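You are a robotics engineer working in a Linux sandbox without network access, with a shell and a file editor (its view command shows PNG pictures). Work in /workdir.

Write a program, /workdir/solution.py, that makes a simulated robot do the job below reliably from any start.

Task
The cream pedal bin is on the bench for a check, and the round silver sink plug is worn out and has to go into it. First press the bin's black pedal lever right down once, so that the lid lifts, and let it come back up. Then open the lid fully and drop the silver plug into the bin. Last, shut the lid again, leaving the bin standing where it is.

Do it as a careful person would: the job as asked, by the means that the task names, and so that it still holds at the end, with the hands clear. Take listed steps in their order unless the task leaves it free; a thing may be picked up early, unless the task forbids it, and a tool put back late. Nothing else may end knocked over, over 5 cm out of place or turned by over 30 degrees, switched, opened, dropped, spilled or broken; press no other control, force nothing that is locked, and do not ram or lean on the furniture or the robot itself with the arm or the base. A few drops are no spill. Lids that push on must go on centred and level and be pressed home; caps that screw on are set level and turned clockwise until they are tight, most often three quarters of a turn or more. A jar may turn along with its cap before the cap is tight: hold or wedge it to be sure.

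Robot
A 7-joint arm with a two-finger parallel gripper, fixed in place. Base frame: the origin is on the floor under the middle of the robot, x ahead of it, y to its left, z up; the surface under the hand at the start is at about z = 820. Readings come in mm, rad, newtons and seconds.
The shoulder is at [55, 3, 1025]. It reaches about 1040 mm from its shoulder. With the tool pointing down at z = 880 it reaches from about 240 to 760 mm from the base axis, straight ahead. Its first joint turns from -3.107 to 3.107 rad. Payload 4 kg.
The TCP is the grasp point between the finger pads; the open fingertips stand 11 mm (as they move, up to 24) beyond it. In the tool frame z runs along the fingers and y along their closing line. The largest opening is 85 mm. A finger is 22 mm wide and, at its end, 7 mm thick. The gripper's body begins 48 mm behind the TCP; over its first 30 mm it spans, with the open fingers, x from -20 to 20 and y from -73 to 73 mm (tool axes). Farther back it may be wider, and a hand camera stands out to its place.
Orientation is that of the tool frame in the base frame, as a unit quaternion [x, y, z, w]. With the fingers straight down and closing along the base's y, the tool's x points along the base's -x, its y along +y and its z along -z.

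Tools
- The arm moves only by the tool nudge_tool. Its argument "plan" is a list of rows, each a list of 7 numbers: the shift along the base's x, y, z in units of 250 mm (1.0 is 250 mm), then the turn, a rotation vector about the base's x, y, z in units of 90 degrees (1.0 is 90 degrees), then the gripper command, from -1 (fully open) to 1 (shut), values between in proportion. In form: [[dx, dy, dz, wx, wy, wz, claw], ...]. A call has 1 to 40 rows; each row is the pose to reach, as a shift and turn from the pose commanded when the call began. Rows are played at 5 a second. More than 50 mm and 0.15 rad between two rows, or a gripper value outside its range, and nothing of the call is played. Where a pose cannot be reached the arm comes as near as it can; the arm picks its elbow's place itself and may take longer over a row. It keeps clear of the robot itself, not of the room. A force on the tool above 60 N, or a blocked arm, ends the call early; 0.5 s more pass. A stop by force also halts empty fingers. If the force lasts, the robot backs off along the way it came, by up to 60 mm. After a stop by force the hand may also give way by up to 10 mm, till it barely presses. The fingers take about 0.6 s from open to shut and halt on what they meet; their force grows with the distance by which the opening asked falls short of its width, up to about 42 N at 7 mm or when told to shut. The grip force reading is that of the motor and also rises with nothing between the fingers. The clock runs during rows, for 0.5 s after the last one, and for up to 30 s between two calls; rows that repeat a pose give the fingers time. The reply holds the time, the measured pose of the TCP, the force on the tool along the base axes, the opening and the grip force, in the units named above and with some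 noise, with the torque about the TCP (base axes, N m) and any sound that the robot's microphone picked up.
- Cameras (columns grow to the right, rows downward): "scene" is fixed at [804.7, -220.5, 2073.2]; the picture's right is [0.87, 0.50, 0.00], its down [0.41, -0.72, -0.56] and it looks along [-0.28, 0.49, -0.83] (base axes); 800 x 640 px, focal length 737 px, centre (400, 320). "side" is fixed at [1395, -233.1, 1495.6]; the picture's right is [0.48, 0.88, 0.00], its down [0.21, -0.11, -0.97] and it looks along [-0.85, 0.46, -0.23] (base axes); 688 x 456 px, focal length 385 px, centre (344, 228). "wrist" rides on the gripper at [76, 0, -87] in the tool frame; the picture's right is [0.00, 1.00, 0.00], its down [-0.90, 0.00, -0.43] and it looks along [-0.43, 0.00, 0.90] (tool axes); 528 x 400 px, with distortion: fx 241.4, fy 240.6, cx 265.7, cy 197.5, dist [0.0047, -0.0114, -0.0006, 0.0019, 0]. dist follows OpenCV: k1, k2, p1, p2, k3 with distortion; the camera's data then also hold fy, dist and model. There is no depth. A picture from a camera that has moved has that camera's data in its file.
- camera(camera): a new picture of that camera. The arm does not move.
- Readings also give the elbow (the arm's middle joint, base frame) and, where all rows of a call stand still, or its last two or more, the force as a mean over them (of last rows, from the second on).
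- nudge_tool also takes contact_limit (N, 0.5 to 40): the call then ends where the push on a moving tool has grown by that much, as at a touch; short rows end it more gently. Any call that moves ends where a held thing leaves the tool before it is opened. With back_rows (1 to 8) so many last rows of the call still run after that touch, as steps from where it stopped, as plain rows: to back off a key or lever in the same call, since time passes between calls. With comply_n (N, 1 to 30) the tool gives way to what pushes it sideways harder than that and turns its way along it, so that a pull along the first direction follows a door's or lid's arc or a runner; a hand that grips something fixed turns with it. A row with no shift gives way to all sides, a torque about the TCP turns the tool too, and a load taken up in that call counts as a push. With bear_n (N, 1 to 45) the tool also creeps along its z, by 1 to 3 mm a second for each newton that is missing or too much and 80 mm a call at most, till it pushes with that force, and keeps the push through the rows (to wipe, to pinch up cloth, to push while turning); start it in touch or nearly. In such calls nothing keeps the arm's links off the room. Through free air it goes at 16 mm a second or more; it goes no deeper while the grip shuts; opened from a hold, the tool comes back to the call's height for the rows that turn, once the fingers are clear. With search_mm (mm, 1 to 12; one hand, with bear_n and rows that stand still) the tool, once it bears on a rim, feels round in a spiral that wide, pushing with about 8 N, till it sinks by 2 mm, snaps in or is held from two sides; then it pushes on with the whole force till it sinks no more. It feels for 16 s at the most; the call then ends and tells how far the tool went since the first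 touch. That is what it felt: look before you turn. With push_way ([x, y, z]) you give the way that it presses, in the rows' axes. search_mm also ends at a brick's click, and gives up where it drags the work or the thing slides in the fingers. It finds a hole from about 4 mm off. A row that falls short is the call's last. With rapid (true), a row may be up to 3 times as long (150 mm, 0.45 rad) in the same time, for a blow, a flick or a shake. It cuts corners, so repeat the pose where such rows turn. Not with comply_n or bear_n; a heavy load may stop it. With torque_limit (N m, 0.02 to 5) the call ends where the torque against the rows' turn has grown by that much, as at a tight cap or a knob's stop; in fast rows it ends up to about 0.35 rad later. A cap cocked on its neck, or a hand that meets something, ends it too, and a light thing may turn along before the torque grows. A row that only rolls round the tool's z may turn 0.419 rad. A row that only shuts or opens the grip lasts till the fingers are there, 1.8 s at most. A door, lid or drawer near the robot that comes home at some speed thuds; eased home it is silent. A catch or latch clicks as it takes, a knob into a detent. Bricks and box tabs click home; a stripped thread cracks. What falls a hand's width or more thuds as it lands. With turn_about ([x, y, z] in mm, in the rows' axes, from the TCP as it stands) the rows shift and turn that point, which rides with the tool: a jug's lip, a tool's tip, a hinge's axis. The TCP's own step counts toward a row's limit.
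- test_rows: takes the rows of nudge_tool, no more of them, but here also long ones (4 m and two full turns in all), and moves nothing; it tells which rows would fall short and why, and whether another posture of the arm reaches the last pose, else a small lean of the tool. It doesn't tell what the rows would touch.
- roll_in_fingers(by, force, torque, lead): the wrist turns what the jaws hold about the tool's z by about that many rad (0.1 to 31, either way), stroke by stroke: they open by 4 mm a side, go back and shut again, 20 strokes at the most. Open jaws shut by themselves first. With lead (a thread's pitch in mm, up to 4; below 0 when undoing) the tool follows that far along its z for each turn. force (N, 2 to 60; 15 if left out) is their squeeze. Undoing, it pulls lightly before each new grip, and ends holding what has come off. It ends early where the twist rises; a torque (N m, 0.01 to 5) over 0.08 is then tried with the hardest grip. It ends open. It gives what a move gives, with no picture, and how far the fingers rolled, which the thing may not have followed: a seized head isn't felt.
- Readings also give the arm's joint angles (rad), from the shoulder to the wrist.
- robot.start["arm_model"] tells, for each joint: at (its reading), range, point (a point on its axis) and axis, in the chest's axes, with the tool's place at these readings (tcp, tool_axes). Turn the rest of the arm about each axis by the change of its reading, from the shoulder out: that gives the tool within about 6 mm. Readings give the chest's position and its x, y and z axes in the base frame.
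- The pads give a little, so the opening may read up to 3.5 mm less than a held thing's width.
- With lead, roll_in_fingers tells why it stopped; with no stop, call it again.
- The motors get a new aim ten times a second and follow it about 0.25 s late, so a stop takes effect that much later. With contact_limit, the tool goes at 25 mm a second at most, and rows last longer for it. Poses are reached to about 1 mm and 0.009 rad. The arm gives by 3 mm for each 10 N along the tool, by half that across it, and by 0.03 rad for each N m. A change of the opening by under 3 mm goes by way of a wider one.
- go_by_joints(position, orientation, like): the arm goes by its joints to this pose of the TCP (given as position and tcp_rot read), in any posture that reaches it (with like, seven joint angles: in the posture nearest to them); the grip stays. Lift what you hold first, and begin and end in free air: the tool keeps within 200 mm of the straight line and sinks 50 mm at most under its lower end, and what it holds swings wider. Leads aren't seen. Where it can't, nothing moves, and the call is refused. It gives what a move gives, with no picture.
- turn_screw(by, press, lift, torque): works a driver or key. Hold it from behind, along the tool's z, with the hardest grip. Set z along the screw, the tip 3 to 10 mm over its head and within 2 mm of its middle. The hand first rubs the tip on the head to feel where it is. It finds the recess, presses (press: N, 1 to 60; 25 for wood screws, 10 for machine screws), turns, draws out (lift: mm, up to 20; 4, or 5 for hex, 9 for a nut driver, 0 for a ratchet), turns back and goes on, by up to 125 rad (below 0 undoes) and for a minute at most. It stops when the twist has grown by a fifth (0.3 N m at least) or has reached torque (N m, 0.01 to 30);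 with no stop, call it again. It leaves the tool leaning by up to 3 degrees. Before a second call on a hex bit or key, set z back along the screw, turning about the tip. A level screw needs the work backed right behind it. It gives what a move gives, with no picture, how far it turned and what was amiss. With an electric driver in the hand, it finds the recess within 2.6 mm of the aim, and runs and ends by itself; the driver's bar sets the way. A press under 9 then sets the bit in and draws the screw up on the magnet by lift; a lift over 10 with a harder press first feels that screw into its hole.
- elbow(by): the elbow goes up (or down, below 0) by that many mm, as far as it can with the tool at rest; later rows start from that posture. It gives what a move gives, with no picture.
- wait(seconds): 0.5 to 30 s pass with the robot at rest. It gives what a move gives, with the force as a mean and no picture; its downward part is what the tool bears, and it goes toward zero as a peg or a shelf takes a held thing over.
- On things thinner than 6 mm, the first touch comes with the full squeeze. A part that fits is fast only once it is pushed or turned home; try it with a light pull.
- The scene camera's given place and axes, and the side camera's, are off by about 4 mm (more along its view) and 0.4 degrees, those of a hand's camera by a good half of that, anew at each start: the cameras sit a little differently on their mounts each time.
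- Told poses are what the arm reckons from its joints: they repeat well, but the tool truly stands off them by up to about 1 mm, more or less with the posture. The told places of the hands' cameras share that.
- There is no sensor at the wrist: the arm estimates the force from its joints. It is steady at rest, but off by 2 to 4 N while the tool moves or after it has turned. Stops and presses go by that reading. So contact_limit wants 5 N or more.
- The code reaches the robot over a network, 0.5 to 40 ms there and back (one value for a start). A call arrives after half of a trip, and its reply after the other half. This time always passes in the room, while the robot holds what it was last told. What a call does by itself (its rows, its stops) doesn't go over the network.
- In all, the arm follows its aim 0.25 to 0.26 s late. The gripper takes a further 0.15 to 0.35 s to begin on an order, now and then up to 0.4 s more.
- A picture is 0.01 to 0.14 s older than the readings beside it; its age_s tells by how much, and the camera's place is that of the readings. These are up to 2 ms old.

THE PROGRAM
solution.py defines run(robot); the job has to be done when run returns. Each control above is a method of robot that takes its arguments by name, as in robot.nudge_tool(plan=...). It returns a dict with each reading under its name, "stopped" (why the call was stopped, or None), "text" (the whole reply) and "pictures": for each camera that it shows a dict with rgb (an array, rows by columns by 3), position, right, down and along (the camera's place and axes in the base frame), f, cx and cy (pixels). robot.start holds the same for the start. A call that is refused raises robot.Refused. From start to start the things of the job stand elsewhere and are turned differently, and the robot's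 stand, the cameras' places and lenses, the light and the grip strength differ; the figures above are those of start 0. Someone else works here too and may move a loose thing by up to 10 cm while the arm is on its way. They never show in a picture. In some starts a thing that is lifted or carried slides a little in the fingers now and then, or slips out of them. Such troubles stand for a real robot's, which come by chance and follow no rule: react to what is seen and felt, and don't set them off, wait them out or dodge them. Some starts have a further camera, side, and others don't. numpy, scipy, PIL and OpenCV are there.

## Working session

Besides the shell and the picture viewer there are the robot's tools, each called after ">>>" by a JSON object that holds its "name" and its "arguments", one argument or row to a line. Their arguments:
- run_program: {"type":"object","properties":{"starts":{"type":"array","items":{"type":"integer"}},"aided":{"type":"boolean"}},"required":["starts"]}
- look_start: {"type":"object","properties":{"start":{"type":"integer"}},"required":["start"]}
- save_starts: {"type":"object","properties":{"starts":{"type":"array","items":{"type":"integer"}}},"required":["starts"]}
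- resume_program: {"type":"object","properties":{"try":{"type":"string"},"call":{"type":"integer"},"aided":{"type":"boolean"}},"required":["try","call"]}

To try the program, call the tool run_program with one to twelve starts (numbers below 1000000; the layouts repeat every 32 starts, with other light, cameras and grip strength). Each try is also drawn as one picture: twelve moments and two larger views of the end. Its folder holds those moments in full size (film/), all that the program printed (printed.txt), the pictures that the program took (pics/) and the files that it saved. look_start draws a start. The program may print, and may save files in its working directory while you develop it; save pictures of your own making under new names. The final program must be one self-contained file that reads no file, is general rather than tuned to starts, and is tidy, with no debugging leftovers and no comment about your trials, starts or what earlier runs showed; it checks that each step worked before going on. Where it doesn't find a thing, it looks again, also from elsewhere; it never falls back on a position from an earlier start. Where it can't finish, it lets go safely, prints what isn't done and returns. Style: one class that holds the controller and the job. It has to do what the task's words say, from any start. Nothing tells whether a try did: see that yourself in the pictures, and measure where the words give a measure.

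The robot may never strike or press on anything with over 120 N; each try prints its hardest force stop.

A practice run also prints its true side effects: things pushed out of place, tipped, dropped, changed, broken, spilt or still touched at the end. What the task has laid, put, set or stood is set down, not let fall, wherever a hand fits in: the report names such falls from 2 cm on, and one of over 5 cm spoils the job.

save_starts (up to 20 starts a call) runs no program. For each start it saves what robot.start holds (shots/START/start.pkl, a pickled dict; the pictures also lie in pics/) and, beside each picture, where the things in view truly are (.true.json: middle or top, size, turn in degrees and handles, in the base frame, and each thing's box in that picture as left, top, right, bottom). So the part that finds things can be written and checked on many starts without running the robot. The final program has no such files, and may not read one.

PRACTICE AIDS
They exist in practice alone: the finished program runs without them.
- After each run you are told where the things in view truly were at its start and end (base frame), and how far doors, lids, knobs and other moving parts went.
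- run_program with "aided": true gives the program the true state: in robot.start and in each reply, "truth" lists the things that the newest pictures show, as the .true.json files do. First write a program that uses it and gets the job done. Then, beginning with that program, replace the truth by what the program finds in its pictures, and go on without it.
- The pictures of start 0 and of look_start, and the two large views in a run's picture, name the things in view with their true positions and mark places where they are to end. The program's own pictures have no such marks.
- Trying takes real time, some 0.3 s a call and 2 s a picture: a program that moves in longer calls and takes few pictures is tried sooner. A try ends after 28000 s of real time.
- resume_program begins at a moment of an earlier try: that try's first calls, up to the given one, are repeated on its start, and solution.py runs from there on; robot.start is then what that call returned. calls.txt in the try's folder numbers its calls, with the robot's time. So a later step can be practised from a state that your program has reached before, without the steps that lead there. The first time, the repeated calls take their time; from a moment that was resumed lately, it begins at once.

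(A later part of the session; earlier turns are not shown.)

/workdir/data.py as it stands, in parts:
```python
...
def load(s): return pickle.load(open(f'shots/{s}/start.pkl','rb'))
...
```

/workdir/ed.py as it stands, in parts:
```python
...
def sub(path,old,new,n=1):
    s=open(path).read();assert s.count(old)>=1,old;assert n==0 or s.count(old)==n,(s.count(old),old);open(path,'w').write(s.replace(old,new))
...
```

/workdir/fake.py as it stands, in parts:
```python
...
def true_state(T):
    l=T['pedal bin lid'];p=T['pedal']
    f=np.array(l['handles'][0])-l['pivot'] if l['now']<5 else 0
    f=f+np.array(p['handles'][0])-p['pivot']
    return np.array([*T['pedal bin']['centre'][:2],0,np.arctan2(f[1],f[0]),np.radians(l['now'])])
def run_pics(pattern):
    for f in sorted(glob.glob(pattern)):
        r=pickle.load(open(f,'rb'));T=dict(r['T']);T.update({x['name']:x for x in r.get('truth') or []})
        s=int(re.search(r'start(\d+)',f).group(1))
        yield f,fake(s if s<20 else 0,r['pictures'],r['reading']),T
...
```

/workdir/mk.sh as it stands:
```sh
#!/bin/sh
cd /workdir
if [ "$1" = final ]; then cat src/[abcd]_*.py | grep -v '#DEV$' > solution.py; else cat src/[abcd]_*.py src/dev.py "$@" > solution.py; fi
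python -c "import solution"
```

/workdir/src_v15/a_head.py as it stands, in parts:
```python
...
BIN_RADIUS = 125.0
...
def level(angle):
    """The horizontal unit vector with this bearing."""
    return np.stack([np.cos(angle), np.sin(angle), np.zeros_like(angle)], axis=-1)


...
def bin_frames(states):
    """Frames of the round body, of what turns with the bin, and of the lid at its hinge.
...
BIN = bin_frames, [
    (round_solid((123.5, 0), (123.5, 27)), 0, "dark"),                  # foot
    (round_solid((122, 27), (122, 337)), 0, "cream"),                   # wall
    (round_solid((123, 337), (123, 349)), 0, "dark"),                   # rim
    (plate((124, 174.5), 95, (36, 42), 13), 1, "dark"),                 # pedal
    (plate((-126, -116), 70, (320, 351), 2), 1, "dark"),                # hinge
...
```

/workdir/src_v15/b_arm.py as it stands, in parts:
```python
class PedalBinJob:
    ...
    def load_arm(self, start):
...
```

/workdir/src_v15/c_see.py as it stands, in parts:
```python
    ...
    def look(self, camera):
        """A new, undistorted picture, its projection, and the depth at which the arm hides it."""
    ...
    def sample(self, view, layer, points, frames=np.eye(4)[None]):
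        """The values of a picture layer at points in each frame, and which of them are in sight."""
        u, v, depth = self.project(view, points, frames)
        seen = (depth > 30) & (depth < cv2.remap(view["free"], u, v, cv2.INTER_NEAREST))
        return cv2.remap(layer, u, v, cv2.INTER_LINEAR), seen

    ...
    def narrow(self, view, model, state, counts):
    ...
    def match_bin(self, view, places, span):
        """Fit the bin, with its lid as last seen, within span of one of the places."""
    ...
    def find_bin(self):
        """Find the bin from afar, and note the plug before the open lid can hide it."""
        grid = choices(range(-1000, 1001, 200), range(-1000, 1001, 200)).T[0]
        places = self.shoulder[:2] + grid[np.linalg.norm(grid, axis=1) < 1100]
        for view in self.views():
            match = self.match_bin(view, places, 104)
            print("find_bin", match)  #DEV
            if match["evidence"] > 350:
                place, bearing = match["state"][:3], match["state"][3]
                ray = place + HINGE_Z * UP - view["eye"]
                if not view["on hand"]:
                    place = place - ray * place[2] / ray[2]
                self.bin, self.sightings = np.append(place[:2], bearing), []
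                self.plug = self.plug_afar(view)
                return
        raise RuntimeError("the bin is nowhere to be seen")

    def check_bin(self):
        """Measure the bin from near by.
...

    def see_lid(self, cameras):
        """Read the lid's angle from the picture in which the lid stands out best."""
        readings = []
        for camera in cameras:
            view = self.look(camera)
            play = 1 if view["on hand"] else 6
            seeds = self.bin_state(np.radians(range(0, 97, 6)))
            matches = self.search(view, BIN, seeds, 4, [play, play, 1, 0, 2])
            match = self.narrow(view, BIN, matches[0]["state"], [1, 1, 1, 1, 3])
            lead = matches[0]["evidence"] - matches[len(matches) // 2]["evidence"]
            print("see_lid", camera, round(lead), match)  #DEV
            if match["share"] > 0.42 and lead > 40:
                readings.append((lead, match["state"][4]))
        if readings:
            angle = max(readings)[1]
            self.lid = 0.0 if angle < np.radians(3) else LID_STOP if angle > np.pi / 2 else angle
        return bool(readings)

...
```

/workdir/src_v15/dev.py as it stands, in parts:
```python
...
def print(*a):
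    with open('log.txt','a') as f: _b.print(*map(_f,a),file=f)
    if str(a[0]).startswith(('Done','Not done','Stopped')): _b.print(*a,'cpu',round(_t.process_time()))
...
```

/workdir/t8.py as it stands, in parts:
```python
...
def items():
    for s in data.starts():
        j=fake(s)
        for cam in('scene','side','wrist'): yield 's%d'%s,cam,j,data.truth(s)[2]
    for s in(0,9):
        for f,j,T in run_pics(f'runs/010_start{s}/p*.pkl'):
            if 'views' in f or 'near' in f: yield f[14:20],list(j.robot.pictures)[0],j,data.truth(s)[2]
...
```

```bash
cd /workdir && python - <<'EOF'
import pickle,numpy as np,collections
R=pickle.load(open('v/t31.pkl','rb'))
D=collections.defaultdict(list)
for f,ms,ns,true,*_ in R:
    cam=f.split('/')[-1].split('_')[1];a=np.degrees(ns[0][0][4]);lead=ms[0][1]-ms[8][1]
    D[cam,'shut' if a<30 else 'pedal' if a<80 else 'open'].append((a,lead,ns[0][2]))
for k,v in sorted(D.items()):
    v=np.array(v);print(k,len(v),'angle',np.percentile(v[:,0],[0,5,50,95,100]).round(1),'lead',np.percentile(v[:,1],[0,5,50,100]).round(),'share',np.percentile(v[:,2],[0,5,50]).round(2))
for f,ms,ns,true,*_ in R:
    a=np.degrees(ns[0][0][4])
    if 2<a<30 or 80<a<91.5: print(f,round(a,1),round(ms[0][1]-ms[8][1]),true)
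print(max(min(ms,key=lambda m:abs(m[0][4]))[2][3] for f,ms,ns,*_ in R if ns[0][0][4]>1 and min(ms,key=lambda m:abs(m[0][4]))[2][0]))
print(sorted([(round(float(min(ms,key=lambda m:abs(m[0][4]))[2][3]),2),f[5:-12]) for f,ms,ns,*_ in R if ns[0][0][4]>1 and min(ms,key=lambda m:abs(m[0][4]))[2][0]])[-45:])
EOF
grep see_lid runs/013_start45/log.txt runs/027_start81/log.txt | grep -v pic; cat ed.py x_drop.py
```

```text
('scene', 'open') 56 angle [85.3 87.3 93.9 95.6 96.1] lead [113. 166. 358. 551.] share [0.49 0.51 0.66]
('scene', 'pedal') 38 angle [66.7 67.4 68.4 69.4 71. ] lead [186. 276. 396. 525.] share [0.52 0.53 0.64]
('scene', 'shut') 77 angle [-3.9 -0.1  0.7  1.7  2.2] lead [ 71. 173. 480. 635.] share [0.47 0.54 0.69]
('side', 'pedal') 34 angle [67.5 67.9 68.5 69.3 69.6] lead [249. 290. 386. 492.] share [0.56 0.58 0.67]
('side', 'shut') 34 angle [-0.3 -0.1  0.1  2.   9.1] lead [ 83. 280. 436. 493.] share [0.67 0.69 0.74]
('wrist', 'open') 57 angle [85.8 87.8 94.1 96.6 97.3] lead [ 96. 106. 161. 279.] share [0.5  0.67 0.78]
('wrist', 'shut') 38 angle [-0.1 -0.1  0.1  0.3  0.7] lead [ 73.  93. 320. 525.] share [0.48 0.53 0.69]
runs/012_start40/p06_side_see_lid.pkl 2.4 265 None
runs/013_start34/p07_wrist_see_lid.pkl 85.8 248 85.6
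runs/013_start34/p08_scene_see_lid.pkl 85.3 145 85.6
runs/013_start36/p07_wrist_see_lid.pkl 87.2 195 87.0
runs/013_start36/p08_scene_see_lid.pkl 86.4 316 87.0
runs/013_start45/p09_wrist_see_lid.pkl 87.4 127 87.4
runs/013_start45/p10_scene_see_lid.pkl 87.2 337 87.4
runs/013_start51/p08_wrist_see_lid.pkl 87.9 176 86.8
runs/013_start51/p09_scene_see_lid.pkl 87.3 305 86.8
runs/027_start113/p06_scene_see_lid.pkl 2.2 71 -0.0
runs/027_start81/p06_side_see_lid.pkl 9.1 83 -0.0
0.34
[(0.08, '027_start1011/p03_scene'), (0.08, '027_start1022/p03_scene'), (0.08, '028_start1082/p03_scene'), (0.09, '017_start70/p05_scene'), (0.09, '027_start1022/p09_scene'), (0.09, '027_start1094/p04_side'), (0.09, '028_start1046/p03_scene'), (0.09, '028_start1079/p05_side'), (0.1, '012_start40/p04_side'), (0.1, '012_start42/p04_side'), (0.1, '028_start1070/p03_scene'), (0.11, '012_start44/p03_scene'), (0.11, '019_start142/p04_side'), (0.11, '027_start23/p03_scene'), (0.11, '027_start23/p09_scene'), (0.11, '028_start23/p09_scene'), (0.12, '010_start11/p04_side'), (0.12, '016_start82/p04_scene'), (0.12, '017_start82/p04_scene'), (0.12, '019_start147/p04_side'), (0.12, '027_start1011/p04_side'), (0.12, '028_start1095/p04_side'), (0.12, '028_start23/p03_scene'), (0.13, '012_start44/p04_side'), (0.13, '028_start1046/p04_side'), (0.13, '028_start1070/p04_side'), (0.14, '012_start43/p04_side'), (0.14, '019_start133/p04_side'), (0.14, '027_start1014/p04_side'), (0.14, '027_start1022/p04_side'), (0.14, '027_start73/p04_side'), (0.14, '028_start1095/p03_scene'), (0.15, '010_start9/p04_side'), (0.15, '019_start130/p04_side'), (0.15, '019_start144/p04_side'), (0.16, '011_start9/p04_side'), (0.17, '016_start72/p04_scene'), (0.17, '028_start1115/p04_side'), (0.19, '019_start143/p04_side'), (0.2, '019_start141/p04_side'),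 (0.21, '027_start23/p04_side'), (0.21, '028_start1082/p04_side'), (0.21, '028_start23/p04_side'), (0.23, '027_start81/p04_side'), (0.34, '027_start1014/p03_scene')]
runs/013_start45/log.txt:see_lid scene 388 ev 1135 len 2350 share 0.68 [483.0, 586.9, 1.5, 554.8, 68.4]
runs/013_start45/log.txt:see_lid scene 539 ev 1331 len 2422 share 0.75 [483.4, 587.0, 2.3, 554.3, 0.4]
runs/013_start45/log.txt:see_lid wrist 127 ev 147 len 299 share 0.69 [485.8, 584.1, -1.5, 553.2, 87.4]
runs/013_start45/log.txt:see_lid scene 337 ev 1281 len 2564 share 0.70 [483.3, 586.9, 1.5, 554.6, 87.2]
runs/013_start45/log.txt:see_lid wrist 136 ev 295 len 1101 share 0.48 [477.7, 583.8, 4.0, 553.9, -0.1]
runs/013_start45/log.txt:see_lid scene 557 ev 1348 len 2422 share 0.76 [483.3, 586.5, 1.5, 554.1, 0.4]
runs/027_start81/log.txt:see_lid scene 432 ev 1115 len 2310 share 0.68 [696.3, -86.0, 0.0, 467.3, 68.2]
runs/027_start81/log.txt:see_lid side 423 ev 790 len 1562 share 0.71 [709.3, -83.9, 1.4, 467.1, 69.2]
runs/027_start81/log.txt:see_lid scene 571 ev 1087 len 2109 share 0.72 [696.0, -86.4, -0.9, 467.3, 0.6]
runs/027_start81/log.txt:see_lid side 83 ev 428 len 908 share 0.67 [706.1, -77.2, 5.3, 468.0, 9.1]
runs/027_start81/log.txt:see_lid wrist 235 ev 255 len 461 share 0.76 [705.4, -80.8, 3.5, 467.6, 93.9]
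runs/027_start81/log.txt:see_lid scene 381 ev 1139 len 2434 share 0.67 [696.1, -86.2, -0.8, 467.6, 93.8]
runs/027_start81/log.txt:see_lid wrist 384 ev 603 len 1121 share 0.74 [700.9, -80.7, -2.0, 466.4, 0.0]
runs/027_start81/log.txt:see_lid scene 523 ev 1121 len 2163 share 0.72 [696.4, -86.2, 0.0, 467.3, 0.4]
import re
def sub(path,old,new,n=1):
    s=open(path).read();assert s.count(old)>=1,old;assert n==0 or s.count(old)==n,(s.count(old),old);open(path,'w').write(s.replace(old,new))
def method(path,name,text):
    s=open(path).read();m=re.search(r'(    @staticmethod\n)?    def %s\('%name,s);assert m,name
    e=re.search(r'\n(    (def |@|# ---)|\ndef |\Z)',s[m.end():]);j=m.end()+e.start()+1
    open(path,'w').write(s[:m.start()]+(text.strip('\n')+'\n\n' if text else '')+s[j:])
_carry=PedalBinJob.carry_plug
def carry(self):
    self.drops=getattr(self,'drops',0)+1
    if self.drops>1: return _carry(self)
    turn=np.radians(choices([0,-30,30,-60,60,-90,90]))[0];p=np.r_[self.aim[:2,3],BENCH+110]
    P=leaning(p,0,np.radians(93),bearing_of(self.shoulder-p)+turn,0)
    print('DROP',self.begin(P,0*turn[:,0],self.lid));self.grip(OPEN);self.note(self.robot.wait(seconds=2))
    self.move(shifted(self.aim,80*UP))
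PedalBinJob.carry_plug=carry
PedalBinJob.press_pedal=lambda self:None
PedalBinJob.shut_lid=lambda self:None
```

```bash
cd /workdir && python - <<'EOF'
from ed import *
p='src/c_see.py'
sub(p,'''            match = self.narrow(view, BIN, matches[0]["state"], [1, 1, 1, 1, 3])
            lead = matches[0]["evidence"] - matches[len(matches) // 2]["evidence"]
''','''            best = next((m for m in matches if self.lid_is_light(view, m["state"])), matches[-1])
            lead = best["evidence"] - matches[len(matches) // 2]["evidence"]
            match = self.narrow(view, BIN, best["state"], [1, 1, 1, 1, 3])
''')
sub(p,'''    def see_lid(self, cameras):
''','''    def lid_is_light(self, view, state):
        """False if it is dark where this state has the lid: that outline is the open mouth's."""
        ring = level(np.linspace(0, 2 * np.pi, 24, endpoint=False))
        face = np.vstack([40 * ring, 70 * ring, 100 * ring]) + [BIN_RADIUS, 0, 8]
        colours, seen = self.sample(view, view["rgb"], face, bin_frames(state[None])[2])
        return not seen.any() or np.median(colours[seen]) > 0.55

    def see_lid(self, cameras):
''')
sub(p,'''        place, bearing = match["state"][:3], match["state"][3]
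        if np.linalg.norm(place[:2] - self.bin[:2]) > 12:
''','''        # A view that has the tab edge-on and no pedal tells little about the bearing.
        unturned = np.append(match["state"][:3], [self.bin[2], self.lid])
        unturned = self.narrow(view, BIN, unturned, [2, 2, 2, 0, 0])
        if unturned["evidence"] > match["evidence"] - 15:
            match = unturned
        print("check_bin", match)  #DEV
        place, bearing = match["state"][:3], match["state"][3]
        if np.linalg.norm(place[:2] - self.bin[:2]) > 12:
''')
EOF
cat > t33.py <<'EOF'
"""replay all bin/lid pictures of dev runs in order with the current code"""
from fake import *
from multiprocessing import Pool
import os,json
def one(d):
    fs=sorted(glob.glob(d+'/p*_check_bin.pkl')+glob.glob(d+'/p*_see_lid.pkl'));out=[];j=None
    for f in fs:
        _,k,T=next(run_pics(f));r=pickle.load(open(f,'rb'));cam=f.split('/')[-1].split('_')[1]
        if j is None:
            j=k;j.load_arm(pickle.load(open(d+'/start.pkl','rb')));j.bin=r['bin'];j.find_bin=lambda:None;first=j.bin.copy()
        j.robot.pictures=r['pictures'];j.reading=r['reading']
        try: ts=true_state(T)
        except KeyError: ts=None
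        if 'check_bin' in f:
            ok=j.check_bin();old=j.match_bin(j.look('wrist'),[j.bin[:2]],40)['state'][3]
            ref=first[2] if ts is None else ts[3];w=lambda a:np.degrees((a-ref+np.pi)%(2*np.pi)-np.pi)
            out.append('[%s%.1f/%.1f]'%('' if ok else 'X',w(j.bin[2]),w(old)))
        else:
            keep=j.lid;ok=j.see_lid([cam]);out.append(cam[:2]+('%.0f'%np.degrees(j.lid) if ok else '??'))
            if cam=='side': j.lid=keep
    return d[5:]+(' T ' if fs and ts is not None else '   ')+' '.join(out) if fs else None
if __name__=='__main__':
    with Pool(2) as P:
        for r in P.imap(one,sorted(glob.glob('runs/0[123]*_start*'))):
            if r: print(r)
EOF
time python t33.py
```

```text
010_start0   [0.0/0.0] sc68 si68 sc0 si0 [0.0/0.5] wr94 sc94 [0.0/-0.2] wr0 sc0
010_start11   [0.0/0.2] sc68 si68 sc0 si0 [0.0/0.9] wr94 sc94 [0.0/0.0] wr0 sc0
010_start9   [0.0/0.2] sc69 si69 sc0 si0 [0.0/2.1] wr94 sc94 [0.0/0.0] wr0 sc0
011_start9   [0.0/0.0] sc70 si69 sc0 si0 [0.0/2.3] wr94 sc94 [0.0/0.0] wr0 sc0
012_start32   [0.0/-0.5] sc68 si68 sc0 si0 [0.0/-0.5] wr94 sc94 [0.0/-0.2] wr0 sc0
012_start38   [0.7/0.7] sc68 si69 sc0 si0 [0.7/0.9] wr94 sc94 [0.7/0.7] wr0 sc0
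012_start40   [0.0/-0.2] sc69 si68 sc0 si0 [0.0/0.0] wr94 sc94 [0.0/0.0] wr0 sc0
012_start42   [0.0/0.2] sc68 si68 sc0 si0 [0.0/-1.4] wr94 sc94 [-1.4/-1.4] wr0 sc0
012_start43   [0.0/-0.2] sc69 si69 sc0 si0 [2.1/1.9] wr94 sc94 [-0.2/-0.2] wr0 sc0
012_start44   [0.0/0.2] sc68 si69 sc0 si0 [0.0/-2.1] wr94 sc94 [0.5/0.5] wr0 sc0
013_start34 T [-0.1/0.1] sc67 sc0 [-0.1/0.4] wr86 sc85 [-0.1/-1.3] wr94 sc94 [-0.1/-0.1] wr0 sc0
013_start36 T [-0.1/0.1] sc68 sc0 [-0.1/-0.1] wr87 sc86 [-0.0/1.1] [-0.0/0.7] [-0.0/0.4] [-0.0/0.4] [-0.0/-0.5] wr0 sc0
013_start45 T [-0.2/-0.2] [-0.2/-0.4] sc68 sc0 [-0.2/-1.9] wr88 sc87 [X-0.2/-3.2] [-0.2/0.1] [1.2/1.2] [1.2/1.0] [0.5/0.5] wr0 sc0
013_start51 T [0.4/0.1] sc69 sc0 [0.4/0.1] wr87 sc87 [0.4/1.0] [0.4/-0.3] [0.4/1.3] [0.4/1.3] [0.4/0.4] wr0 sc0
016_start66 T [-0.1/-0.1] wr94 sc94
016_start72 T [-1.0/-1.2] wr94 sc94
016_start80 T [-0.1/0.1] wr94 sc94
016_start82 T [-0.3/-0.1] wr94 sc94
017_start67 T [-0.4/-1.1] wr94 sc94
017_start68 T [0.1/0.4] wr94 sc94
017_start70 T [-1.0/0.6] [-1.0/0.4] wr94 sc94
017_start74 T [-0.5/-0.7] wr94 sc94
017_start76 T [0.0/0.7] wr94 sc94
017_start82 T [-0.3/1.3] wr94 sc94
018_start65 T [-0.3/0.4] wr94 sc94
018_start67 T [-0.4/0.5] wr94 sc94
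018_start68 T [0.1/0.1] wr94 sc94
018_start71 T [0.1/-0.8] wr94 sc94
019_start130   [0.0/0.0] sc68 si70 sc0 si0 [0.0/0.0] wr94 sc94 [0.0/0.2] wr0 sc0
019_start133   [0.0/0.0] sc68 si68 sc0 si0 [0.0/0.7] wr94 sc94 [0.0/0.0] wr0 sc0
019_start141   [0.0/0.5] sc69 si68 sc0 si0 [0.0/-0.5] wr94 sc94 [0.7/0.7] wr0 sc0
019_start142   [0.0/-0.2] sc68 si68 sc0 si0 [0.0/0.2] wr94 sc94 [0.0/0.2] wr0 sc0
019_start143   [-0.9/-0.9] sc69 si69 sc0 si0 [-0.9/0.2] wr94 sc94 [-0.9/-0.9] wr0 sc0
019_start144   [0.0/0.2] sc68 si69 sc0 si0 [0.0/0.2] wr94 sc94 [0.7/0.7] wr0 sc0
019_start145   [0.9/0.9] sc68 si68 sc0 si0 [0.9/-0.7] wr94 sc94 [0.9/0.9] wr0 sc0
019_start147   [0.0/-0.5] sc68 si69 sc0 si0 [0.0/-0.7] wr94 sc94 [0.0/-0.5] wr0 sc0
027_start1011 T [0.4/-0.1] sc68 si69 sc0 si0 [0.4/-0.0] wr94 sc94 [0.1/0.1] wr0 sc0
027_start1014 T [-0.2/-0.2] sc68 si68 sc0 si0 [-0.2/-0.2] wr94 sc94 [-0.1/0.1] wr0 sc0
027_start1022 T [0.3/0.3] sc69 si69 sc0 si0 [0.3/0.1] wr94 sc94 [-0.5/-0.5] wr0 sc0
027_start1094 T [0.4/0.4] sc68 si69 sc0 si0 [0.3/0.6] wr94 sc94 [0.4/0.2] wr0 sc0
027_start113 T [-0.4/-0.2] sc68 si68 sc0 si0 [-0.3/-0.3] wr94 sc94 [0.2/0.2] wr0 sc0
027_start23 T [-0.1/-0.1] sc69 si68 sc0 si0 [-0.3/-0.0] wr94 sc94 [-0.3/-0.3] wr0 sc0
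027_start73 T [-0.0/0.2] sc69 si68 sc0 si0 [-0.0/0.6] wr94 sc94 [-1.5/-0.3] wr0 sc0
027_start81 T [0.3/0.3] sc68 si69 sc0 si9 [0.4/-0.6] wr94 sc94 [0.5/0.5] wr0 sc0
028_start1021   [0.0/0.2] sc71 si69 sc0 si0 [0.0/0.5] wr94 sc94 [0.0/0.0] wr0 sc0
028_start1046   [0.0/0.7] sc68 si69 sc0 si0 [0.0/0.7] wr94 sc94 [0.7/0.7] wr0 sc0
028_start1070   [0.0/0.2] sc67 si68 sc0 si0 [0.0/0.2] wr94 sc94 [0.0/0.2] wr0 sc0
028_start1079   [9.7/9.7] [9.7/9.7] sc69 si69 sc0 si0 [9.7/9.5] wr94 sc94 [9.7/9.5] wr0 sc0
028_start1082   [0.0/-0.7] sc69 si68 sc0 si0 [0.0/1.4] wr94 sc94 [0.0/-0.5] wr0 sc0
028_start1095   [0.0/0.2] sc69 si68 sc0 si0 [0.0/-0.2] wr94 sc94 [0.0/-1.4] wr0 sc0
028_start1115   [0.0/0.2] sc69 si69 sc0 si0 [0.0/0.0] wr94 sc94 [0.0/-0.5] wr0 sc0
028_start23   [0.0/0.0] sc69 si69 sc0 si0 [0.0/0.2] wr94 sc94 [0.0/0.0] wr0 sc0
030_start67 T [-0.4/-2.1] wr94 sc94
030_start68 T [0.1/0.4] wr94 sc94
030_start71 T [0.1/-0.6] wr94 sc94
030_start74 T [-0.5/-1.4] [-0.5/-1.2] wr94 sc94 [0.3/0.3]
real	3m21.959s
user	6m31.154s
sys	0m2.928s
```

```bash
cd /workdir && sh mk.sh final && awk 'length>100' solution.py | wc -l && grep -nE 'DEV|truth|open\(|pickle' solution.py; wc -l solution.py; cp solution.py final_v16.py; rm -rf src_v16; cp -r src src_v16
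```

```text
0
1133 solution.py
```

>>> {"name": "run_program", "arguments": {
  "starts": [3008,3009,3010,3011,3012,3013,3014,3015,3016,3017,3018,3019],
  "aided": false
}}

```text
start 3008: the program ran to its end; ended at 176 s after 86 calls; force stops 0; side effects: none; picture: runs/031_start3008/film.png
truly, at the start (base frame, mm): pedal middle [663.0, 73.0, 859.0], turned to -0.0 degrees (shut 0.0, open 6.0); pedal bin lid middle [681.0, 221.0, 1183.0], turned to -0.0 degrees (shut 0.0, open 94.0); plug middle [502.0, 639.0, 833.0], turned -146.0 degrees; pedal bin middle [681.0, 222.0, 992.0], turned -7.0 degrees; weed killer sachet middle [655.0, -109.0, 823.0], turned 13.0 degrees; sponge middle [650.0, -234.0, 836.0]
truly, at the end (base frame, mm): pedal middle [663.0, 73.0, 859.0], turned to -0.0 degrees (shut 0.0, open 6.0); pedal bin lid middle [681.0, 221.0, 1183.0], turned to -0.0 degrees (shut 0.0, open 94.0); plug middle [677.0, 222.0, 857.0], turned 172.0 degrees; pedal bin middle [681.0, 222.0, 992.0], turned -7.0 degrees
truly, parts that move: pedal turns from 0 (shut) to 6 (open) degrees: -0 at the start, -0 to 6.5 on the way, -0 at the end; pedal bin lid turns from 0 (shut) to 94 (open) degrees: -0 at the start, -0 to 94 on the way, -0 at the end; spares drawer slides from 0 (shut) to 340 (open) mm: 0 at the start, 0 to 0 on the way, 0 at the end; tool drawer slides from 0 (shut) to 340 (open) mm: 0 at the start, 0 to 0 on the way, 0 at the end; check scale tare button slides from 0 (shut) to 2 (open) mm: -0 at the start, -0 to -0 on the way, -0 at the end; emergency stop slides from 0 (shut) to 8 (open) mm: 0 at the start, 0 to 0 on the way, 0 at the end; belt stop button slides from 0 (shut) to 4 (open) mm: -0 at the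 start, -0 to -0 on the way, -0 at the end; count reset button slides from 0 (shut) to 4 (open) mm: -0 at the start, -0 to -0 on the way, -0 at the end
Done.

start 3009: the program ran to its end; ended at 158 s after 73 calls; force stops 0; side effects: none; picture: runs/031_start3009/film.png
truly, at the start (base frame, mm): pedal middle [55.0, -715.0, 859.0], turned to -0.0 degrees (shut 0.0, open 6.0); pedal bin lid middle [202.0, -739.0, 1183.0], turned to -0.0 degrees (shut 0.0, open 94.0); plug middle [645.0, -637.0, 833.0], turned 178.0 degrees; pedal bin middle [203.0, -739.0, 992.0], turned -99.0 degrees
truly, at the end (base frame, mm): pedal middle [55.0, -715.0, 859.0], turned to -0.0 degrees (shut 0.0, open 6.0); pedal bin lid middle [202.0, -739.0, 1183.0], turned to -0.0 degrees (shut 0.0, open 94.0); pedal bin middle [203.0, -739.0, 992.0], turned -99.0 degrees
truly, parts that move: pedal turns from 0 (shut) to 6 (open) degrees: -0 at the start, -0 to 6.5 on the way, -0 at the end; pedal bin lid turns from 0 (shut) to 94 (open) degrees: -0 at the start, -0 to 94 on the way, -0 at the end; tool drawer slides from 0 (shut) to 340 (open) mm: 0 at the start, 0 to 0 on the way, 0 at the end; spares drawer slides from 0 (shut) to 340 (open) mm: 0 at the start, 0 to 0 on the way, 0 at the end; check scale tare button slides from 0 (shut) to 2 (open) mm: -0 at the start, -0 to -0 on the way, -0 at the end
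Done.

start 3010: the program ran to its end; ended at 163 s after 70 calls; force stops 0; side effects: none; picture: runs/031_start3010/film.png
truly, at the start (base frame, mm): pedal middle [504.0, 146.0, 859.0], turned to -0.0 degrees (shut 0.0, open 6.0); pedal bin lid middle [645.0, 97.0, 1183.0], turned to -0.0 degrees (shut 0.0, open 94.0); plug middle [526.0, 352.0, 833.0], turned 86.0 degrees; pedal bin middle [646.0, 97.0, 992.0], turned -109.0 degrees; weed killer sachet middle [555.0, -250.0, 823.0], turned 13.0 degrees; weed killer sachet middle [680.0, -245.0, 823.0], turned 7.0 degrees; sponge middle [550.0, -375.0, 836.0]; rubber stamp middle [675.0, -365.0, 859.0], turned -90.0 degrees; spares drawer middle [412.0, -32.0, 701.0], slid to 0.0 (shut 0.0, open 340.0)
truly, at the end (base frame, mm): pedal middle [504.0, 146.0, 859.0], turned to -0.0 degrees (shut 0.0, open 6.0); pedal bin lid middle [645.0, 97.0, 1183.0], turned to -0.0 degrees (shut 0.0, open 94.0); plug middle [649.0, 95.0, 857.0], turned 51.0 degrees; pedal bin middle [646.0, 97.0, 992.0], turned -109.0 degrees
truly, parts that move: pedal turns from 0 (shut) to 6 (open) degrees: -0 at the start, -0 to 6.5 on the way, -0 at the end; pedal bin lid turns from 0 (shut) to 94 (open) degrees: -0 at the start, -0 to 94 on the way, -0 at the end; spares drawer slides from 0 (shut) to 340 (open) mm: 0 at the start, 0 to 0 on the way, 0 at the end; check scale tare button slides from 0 (shut) to 2 (open) mm: -0 at the start, -0 to -0 on the way, -0 at the end; emergency stop slides from 0 (shut) to 8 (open) mm: 0 at the start, 0 to 0 on the way, 0 at the end; belt stop button slides from 0 (shut) to 4 (open) mm: -0 at the start, -0 to -0 on the way, -0 at the end; belt direction switch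 turns from 0 (shut) to 60 (open) degrees: 0 at the start, 0 to 0 on the way, 0 at the end; count reset button slides from 0 (shut) to 4 (open) mm: -0 at the start, -0 to -0 on the way, -0 at the end
Done.

start 3011: the program ran to its end; ended at 161 s after 74 calls; force stops 0; side effects: none; picture: runs/031_start3011/film.png
truly, at the start (base frame, mm): pedal middle [774.0, -33.0, 859.0], turned to -0.0 degrees (shut 0.0, open 6.0); pedal bin lid middle [802.0, -179.0, 1183.0], turned to -0.0 degrees (shut 0.0, open 94.0); plug middle [455.0, 154.0, 833.0], turned -93.0 degrees; pedal bin middle [802.0, -180.0, 992.0], turned -169.0 degrees
truly, at the end (base frame, mm): pedal middle [775.0, -33.0, 859.0], turned to -0.0 degrees (shut 0.0, open 6.0); pedal bin lid middle [802.0, -179.0, 1183.0], turned to -0.0 degrees (shut 0.0, open 94.0); plug middle [800.0, -187.0, 857.0], turned -112.0 degrees; pedal bin middle [802.0, -180.0, 992.0], turned -169.0 degrees
truly, parts that move: pedal turns from 0 (shut) to 6 (open) degrees: -0 at the start, -0 to 6.5 on the way, -0 at the end; pedal bin lid turns from 0 (shut) to 94 (open) degrees: -0 at the start, -0 to 94 on the way, -0 at the end; spares drawer slides from 0 (shut) to 340 (open) mm: 0 at the start, 0 to 0 on the way, 0 at the end; check scale tare button slides from 0 (shut) to 2 (open) mm: -0 at the start, -0 to -0 on the way, -0 at the end; emergency stop slides from 0 (shut) to 8 (open) mm: 0 at the start, 0 to 0 on the way, 0 at the end; belt stop button slides from 0 (shut) to 4 (open) mm: -0 at the start, -0 to -0 on the way, -0 at the end; belt direction switch turns from 0 (shut) to 60 (open) degrees: 0 at the start, 0 to 0 on the way, 0 at the end; count reset button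 slides from 0 (shut) to 4 (open) mm: -0 at the start, -0 to -0 on the way, -0 at the end
Done.

start 3012: the program ran to its end; ended at 193 s after 102 calls; force stops 0; side effects: none; picture: runs/031_start3012/film.png
truly, at the start (base frame, mm): pedal middle [643.0, 39.0, 859.0], turned to -0.0 degrees (shut 0.0, open 6.0); pedal bin lid middle [791.0, 55.0, 1183.0], turned to -0.0 degrees (shut 0.0, open 94.0); plug middle [451.0, 250.0, 833.0], turned 3.0 degrees; pedal bin middle [792.0, 55.0, 992.0], turned -84.0 degrees
truly, at the end (base frame, mm): pedal middle [643.0, 39.0, 859.0], turned to -0.0 degrees (shut 0.0, open 6.0); pedal bin lid middle [791.0, 55.0, 1183.0], turned to -0.0 degrees (shut 0.0, open 94.0); plug middle [787.0, 59.0, 857.0], turned -38.0 degrees; pedal bin middle [792.0, 55.0, 992.0], turned -84.0 degrees
truly, parts that move: pedal turns from 0 (shut) to 6 (open) degrees: -0 at the start, -0 to 6.5 on the way, -0 at the end; pedal bin lid turns from 0 (shut) to 94 (open) degrees: -0 at the start, -0 to 94 on the way, -0 at the end; spares drawer slides from 0 (shut) to 340 (open) mm: 0 at the start, 0 to 0 on the way, 0 at the end; check scale tare button slides from 0 (shut) to 2 (open) mm: -0 at the start, -0 to -0 on the way, -0 at the end; emergency stop slides from 0 (shut) to 8 (open) mm: 0 at the start, 0 to 0 on the way, 0 at the end
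Done.

start 3013: the program ran to its end; ended at 161 s after 72 calls; force stops 0; side effects: none; picture: runs/031_start3013/film.png
truly, at the start (base frame, mm): pedal middle [640.0, 255.0, 859.0], turned to -0.0 degrees (shut 0.0, open 6.0); pedal bin lid middle [748.0, 153.0, 1183.0], turned to -0.0 degrees (shut 0.0, open 94.0); plug middle [307.0, 365.0, 833.0], turned 0.0 degrees; pedal bin middle [749.0, 152.0, 992.0], turned -133.0 degrees; weed killer sachet middle [605.0, -225.0, 823.0], turned 13.0 degrees; weed killer sachet middle [730.0, -220.0, 823.0], turned 7.0 degrees; sponge middle [600.0, -350.0, 836.0]; rubber stamp middle [725.0, -340.0, 859.0], turned -90.0 degrees; tool drawer middle [462.0, -212.0, 701.0], slid to 0.0 (shut 0.0, open 340.0)
truly, at the end (base frame, mm): pedal middle [640.0, 255.0, 859.0], turned to -0.0 degrees (shut 0.0, open 6.0); pedal bin lid middle [748.0, 153.0, 1183.0], turned to -0.0 degrees (shut 0.0, open 94.0); plug middle [746.0, 153.0, 857.0], turned -47.0 degrees; pedal bin middle [749.0, 152.0, 992.0], turned -133.0 degrees
truly, parts that move: pedal turns from 0 (shut) to 6 (open) degrees: -0 at the start, -0 to 6.5 on the way, -0 at the end; pedal bin lid turns from 0 (shut) to 94 (open) degrees: -0 at the start, -0 to 94 on the way, -0 at the end; tool drawer slides from 0 (shut) to 340 (open) mm: 0 at the start, 0 to 0 on the way, 0 at the end; spares drawer slides from 0 (shut) to 340 (open) mm: 0 at the start, 0 to 0 on the way, 0 at the end; check scale tare button slides from 0 (shut) to 2 (open) mm: -0 at the start, -0 to -0 on the way, -0 at the end
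Done.

start 3014: the program ran to its end; ended at 161 s after 76 calls; force stops 0; side effects: none; picture: runs/031_start3014/film.png
truly, at the start (base frame, mm): pedal middle [625.0, -12.0, 859.0], turned to -0.0 degrees (shut 0.0, open 6.0); pedal bin lid middle [763.0, -69.0, 1183.0], turned to -0.0 degrees (shut 0.0, open 94.0); plug middle [376.0, 269.0, 833.0], turned -33.0 degrees; pedal bin middle [764.0, -69.0, 992.0], turned -112.0 degrees
truly, at the end (base frame, mm): pedal middle [626.0, -12.0, 859.0], turned to -0.0 degrees (shut 0.0, open 6.0); pedal bin lid middle [763.0, -69.0, 1183.0], turned to -0.0 degrees (shut 0.0, open 94.0); plug middle [764.0, -70.0, 857.0], turned -76.0 degrees; pedal bin middle [764.0, -69.0, 992.0], turned -112.0 degrees
truly, parts that move: pedal turns from 0 (shut) to 6 (open) degrees: -0 at the start, -0 to 6.5 on the way, -0 at the end; pedal bin lid turns from 0 (shut) to 94 (open) degrees: -0 at the start, -0 to 94 on the way, -0 at the end; spares drawer slides from 0 (shut) to 340 (open) mm: 0 at the start, 0 to 0 on the way, 0 at the end
Done.

start 3015: the program ran to its end; ended at 162 s after 72 calls; force stops 0; side effects: none; picture: runs/031_start3015/film.png
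truly, at the start (base frame, mm): pedal middle [575.0, 185.0, 859.0], turned to -0.0 degrees (shut 0.0, open 6.0); pedal bin lid middle [609.0, 330.0, 1183.0], turned to -0.0 degrees (shut 0.0, open 94.0); plug middle [441.0, 534.0, 833.0], turned -140.0 degrees; pedal bin middle [610.0, 331.0, 992.0], turned -13.0 degrees
truly, at the end (base frame, mm): pedal middle [575.0, 185.0, 859.0], turned to -0.0 degrees (shut 0.0, open 6.0); pedal bin lid middle [609.0, 330.0, 1183.0], turned to -0.0 degrees (shut 0.0, open 94.0); plug middle [609.0, 328.0, 857.0], turned -136.0 degrees; pedal bin middle [610.0, 331.0, 992.0], turned -13.0 degrees
truly, parts that move: pedal turns from 0 (shut) to 6 (open) degrees: -0 at the start, -0 to 6.5 on the way, -0 at the end; pedal bin lid turns from 0 (shut) to 94 (open) degrees: -0 at the start, -0 to 94 on the way, -0 at the end; spares drawer slides from 0 (shut) to 340 (open) mm: 0 at the start, 0 to 0 on the way, 0 at the end; tool drawer slides from 0 (shut) to 340 (open) mm: 0 at the start, 0 to 0 on the way, 0 at the end; check scale tare button slides from 0 (shut) to 2 (open) mm: -0 at the start, -0 to -0 on the way, -0 at the end
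Done.

start 3016: the program ran to its end; ended at 155 s after 72 calls; force stops 0; side effects: none; picture: runs/031_start3016/film.png
truly, at the start (base frame, mm): pedal middle [651.0, -22.0, 859.0], turned to -0.0 degrees (shut 0.0, open 6.0); pedal bin lid middle [683.0, -168.0, 1183.0], turned to -0.0 degrees (shut 0.0, open 94.0); plug middle [666.0, 222.0, 833.0], turned 176.0 degrees; pedal bin middle [683.0, -169.0, 992.0], turned -168.0 degrees
truly, at the end (base frame, mm): pedal middle [651.0, -22.0, 859.0], turned to -0.0 degrees (shut 0.0, open 6.0); pedal bin lid middle [683.0, -168.0, 1183.0], turned to -0.0 degrees (shut 0.0, open 94.0); plug middle [680.0, -167.0, 857.0], turned 132.0 degrees; pedal bin middle [683.0, -169.0, 992.0], turned -168.0 degrees
truly, parts that move: pedal turns from 0 (shut) to 6 (open) degrees: -0 at the start, -0 to 6.5 on the way, -0 at the end; pedal bin lid turns from 0 (shut) to 94 (open) degrees: -0 at the start, -0 to 94 on the way, -0 at the end; check scale tare button slides from 0 (shut) to 2 (open) mm: -0 at the start, -0 to -0 on the way, -0 at the end; spares drawer slides from 0 (shut) to 340 (open) mm: 0 at the start, 0 to 0 on the way, 0 at the end
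Done.

start 3017: the program ran to its end; ended at 178 s after 83 calls; force stops 0; side effects: none; picture: runs/031_start3017/film.png
truly, at the start (base frame, mm): pedal middle [671.0, 41.0, 859.0], turned to -0.0 degrees (shut 0.0, open 6.0); pedal bin lid middle [728.0, 179.0, 1183.0], turned to -0.0 degrees (shut 0.0, open 94.0); plug middle [393.0, 136.0, 833.0], turned 30.0 degrees; pedal bin middle [728.0, 180.0, 992.0], turned -22.0 degrees; spares drawer middle [512.0, 168.0, 701.0], slid to 0.0 (shut 0.0, open 340.0)
truly, at the end (base frame, mm): pedal middle [671.0, 41.0, 859.0], turned to -0.0 degrees (shut 0.0, open 6.0); pedal bin lid middle [728.0, 179.0, 1183.0], turned to -0.0 degrees (shut 0.0, open 94.0); plug middle [726.0, 182.0, 857.0], turned 35.0 degrees; pedal bin middle [728.0, 180.0, 992.0], turned -22.0 degrees
truly, parts that move: pedal turns from 0 (shut) to 6 (open) degrees: -0 at the start, -0 to 6.5 on the way, -0 at the end; pedal bin lid turns from 0 (shut) to 94 (open) degrees: -0 at the start, -0 to 94 on the way, -0 at the end; spares drawer slides from 0 (shut) to 340 (open) mm: 0 at the start, 0 to 0 on the way, 0 at the end; tool drawer slides from 0 (shut) to 340 (open) mm: 0 at the start, 0 to 0 on the way, 0 at the end
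Done.

start 3018: the program ran to its end; ended at 159 s after 72 calls; force stops 0; side effects: none; picture: runs/031_start3018/film.png
truly, at the start (base frame, mm): pedal middle [639.0, -98.0, 859.0], turned to -0.0 degrees (shut 0.0, open 6.0); pedal bin lid middle [743.0, 8.0, 1183.0], turned to -0.0 degrees (shut 0.0, open 94.0); plug middle [417.0, 380.0, 833.0], turned -116.0 degrees; pedal bin middle [744.0, 9.0, 992.0], turned -44.0 degrees
truly, at the end (base frame, mm): pedal middle [639.0, -98.0, 859.0], turned to -0.0 degrees (shut 0.0, open 6.0); pedal bin lid middle [743.0, 8.0, 1183.0], turned to -0.0 degrees (shut 0.0, open 94.0); plug middle [743.0, 13.0, 857.0], turned -163.0 degrees; pedal bin middle [744.0, 9.0, 992.0], turned -44.0 degrees
truly, parts that move: pedal turns from 0 (shut) to 6 (open) degrees: -0 at the start, -0 to 6.5 on the way, -0 at the end; pedal bin lid turns from 0 (shut) to 94 (open) degrees: -0 at the start, -0 to 94 on the way, -0 at the end; tool drawer slides from 0 (shut) to 340 (open) mm: 0 at the start, 0 to 0 on the way, 0 at the end; spares drawer slides from 0 (shut) to 340 (open) mm: 0 at the start, 0 to 0 on the way, 0 at the end
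Done.

start 3019: the program ran to its end; ended at 165 s after 73 calls; force stops 0; side effects: none; picture: runs/031_start3019/film.png
truly, at the start (base frame, mm): pedal middle [588.0, 277.0, 859.0], turned to -0.0 degrees (shut 0.0, open 6.0); pedal bin lid middle [542.0, 419.0, 1183.0], turned to -0.0 degrees (shut 0.0, open 94.0); plug middle [482.0, 717.0, 833.0], turned -162.0 degrees; pedal bin middle [542.0, 420.0, 992.0], turned 18.0 degrees
truly, at the end (base frame, mm): pedal middle [588.0, 277.0, 859.0], turned to -0.0 degrees (shut 0.0, open 6.0); pedal bin lid middle [542.0, 419.0, 1183.0], turned to -0.0 degrees (shut 0.0, open 94.0); plug middle [554.0, 417.0, 857.0], turned -83.0 degrees; pedal bin middle [542.0, 420.0, 992.0], turned 18.0 degrees
truly, parts that move: pedal turns from 0 (shut) to 6 (open) degrees: -0 at the start, -0 to 6.5 on the way, -0 at the end; pedal bin lid turns from 0 (shut) to 94 (open) degrees: -0 at the start, -0 to 94 on the way, -0 at the end; tool drawer slides from 0 (shut) to 340 (open) mm: 0 at the start, 0 to 0 on the way, 0 at the end; spares drawer slides from 0 (shut) to 340 (open) mm: 0 at the start, 0 to 0 on the way, 0 at the end; check scale tare button slides from 0 (shut) to 2 (open) mm: -0 at the start, -0 to -0 on the way, -0 at the end
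Done.
```

```bash
cd /workdir && sed -n 36,62p runs/031_start3009/calls.txt | cut -c1-200; ls runs/031_start3009/pics/*.png runs/031_start3009/film; for s in 3008 3012 3017; do echo $s; ls runs/031_start$s/pics | grep png | tr '\n' ' '; echo; done
```

```text
36 84.8 s camera
37 85.2 s camera
38 88.3 s go_by_joints
39 92.7 s go_by_joints
40 94.4 s go_by_joints
41 94.5 s test_rows
42 95.5 s wait
43 95.5 s camera
44 98.0 s nudge_tool
45 99.0 s wait
46 99.1 s camera
47 101.6 s nudge_tool
48 104.3 s nudge_tool
49 106.4 s nudge_tool
50 108.6 s nudge_tool
51 109.0 s test_rows
52 113.7 s nudge_tool
53 118.4 s nudge_tool
54 120.4 s nudge_tool
55 122.3 s nudge_tool
56 123.8 s nudge_tool
57 125.8 s nudge_tool
58 128.8 s go_by_joints
59 129.9 s go_by_joints
60 131.9 s go_by_joints
61 131.9 s test_rows
62 133.0 s wait
runs/031_start3009/pics/000_scene.png
runs/031_start3009/pics/000_side.png
runs/031_start3009/pics/000_wrist.png
runs/031_start3009/pics/001_scene.png
runs/031_start3009/pics/009_wrist.png
runs/031_start3009/pics/018_scene.png
runs/031_start3009/pics/019_side.png
runs/031_start3009/pics/027_scene.png
runs/031_start3009/pics/028_side.png
runs/031_start3009/pics/037_wrist.png
runs/031_start3009/pics/048_wrist.png
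runs/031_start3009/pics/049_scene.png
runs/031_start3009/pics/056_wrist.png
runs/031_start3009/pics/060_wrist.png
runs/031_start3009/pics/081_wrist.png
runs/031_start3009/pics/092_wrist.png
runs/031_start3009/pics/093_scene.png

runs/031_start3009/film:
00_0s.png
01_10s.png
02_27s.png
03_36s.png
04_50s.png
05_62s.png
06_84s.png
07_93s.png
08_114s.png
09_129s.png
10_155s.png
11_158s.png
3008
000_scene.png 000_side.png 000_wrist.png 001_scene.png 010_wrist.png 019_scene.png 020_side.png 028_scene.png 029_side.png 038_wrist.png 049_wrist.png 050_scene.png 057_wrist.png 061_wrist.png 063_scene.png 065_wrist.png 072_wrist.png 076_wrist.png 096_wrist.png 105_wrist.png 106_scene.png 
3012
000_scene.png 000_side.png 000_wrist.png 001_scene.png 008_wrist.png 017_scene.png 018_side.png 026_scene.png 027_side.png 036_wrist.png 047_wrist.png 048_scene.png 055_wrist.png 059_wrist.png 068_scene.png 075_wrist.png 078_wrist.png 081_scene.png 088_wrist.png 091_wrist.png 114_wrist.png 124_wrist.png 125_scene.png 
3017
000_scene.png 000_side.png 000_wrist.png 001_scene.png 009_wrist.png 018_scene.png 019_side.png 027_scene.png 028_side.png 037_wrist.png 048_wrist.png 049_scene.png 056_wrist.png 060_wrist.png 062_scene.png 069_wrist.png 072_wrist.png 093_wrist.png 102_wrist.png 103_scene.png 
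```

View /workdir/runs/031_start3009/film.png

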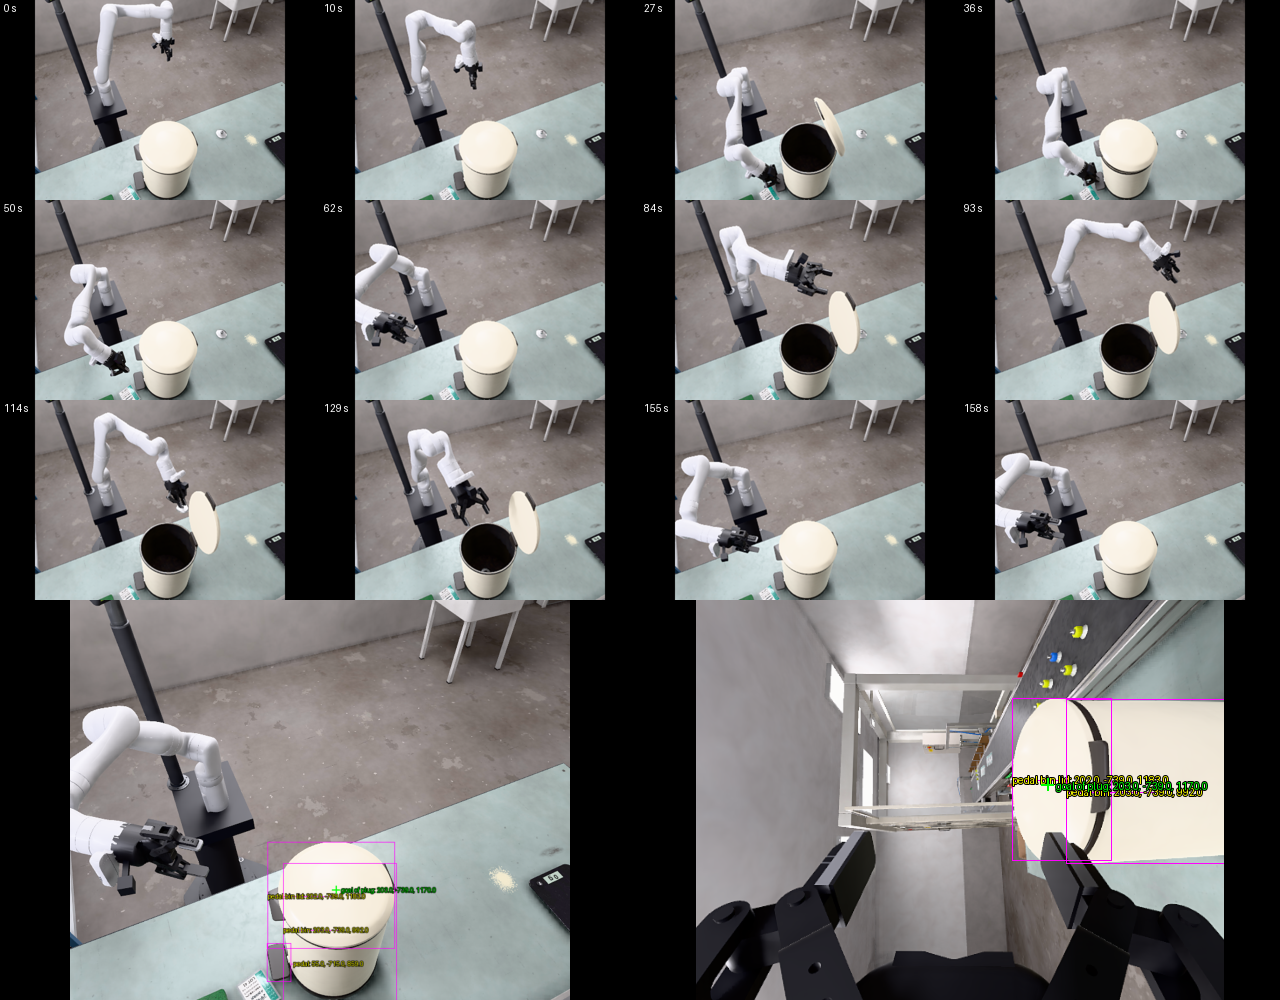

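```bash
cd /workdir && cat > mont.py <<'EOF'
import cv2,sys,numpy as np
ims=[]
for f in sys.argv[2:]:
    im=cv2.resize(cv2.imread(f),(440,340),interpolation=cv2.INTER_AREA);p=f.split('/');cv2.putText(im,p[1][9:]+' '+p[-1][:-4],(4,16),0,.55,(0,0,255),2);ims.append(im)
n=int(sys.argv[1]);ims+=[0*ims[0]]*(-len(ims)%n)
cv2.imwrite('v/a.png',np.vstack([np.hstack(ims[i:i+n]) for i in range(0,len(ims),n)]))
EOF
R=runs/031_start; python mont.py 4 ${R}3008/pics/{057_wrist,061_wrist,063_scene,072_wrist}.png ${R}3012/pics/{059_wrist,068_scene,075_wrist,078_wrist}.png ${R}3017/pics/{056_wrist,060_wrist,062_scene,069_wrist}.png; python -c "
import cv2;im=cv2.imread('runs/031_start3009/film/09_129s.png');h,w=im.shape[:2];print(h,w);cv2.imwrite('v/b.png',cv2.resize(im[int(.4*h):,int(.3*w):int(.85*w)],(800,700),interpolation=cv2.INTER_CUBIC))"; sed -n 42,66p ${R}3012/calls.txt
```

```text
400 640
42 88.2 s wait
43 88.2 s camera
44 90.9 s nudge_tool
45 91.9 s wait
46 91.9 s camera
47 94.8 s nudge_tool
48 97.6 s nudge_tool
49 99.5 s nudge_tool
50 101.6 s nudge_tool
51 103.9 s nudge_tool
52 105.2 s nudge_tool
53 105.2 s camera
54 108.7 s go_by_joints
55 109.6 s go_by_joints
56 110.8 s go_by_joints
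57 110.8 s test_rows
58 111.8 s wait
59 111.8 s camera
60 114.5 s nudge_tool
61 115.5 s wait
62 115.5 s camera
63 117.9 s nudge_tool
64 117.9 s camera
65 121.8 s go_by_joints
66 123.0 s go_by_joints
```

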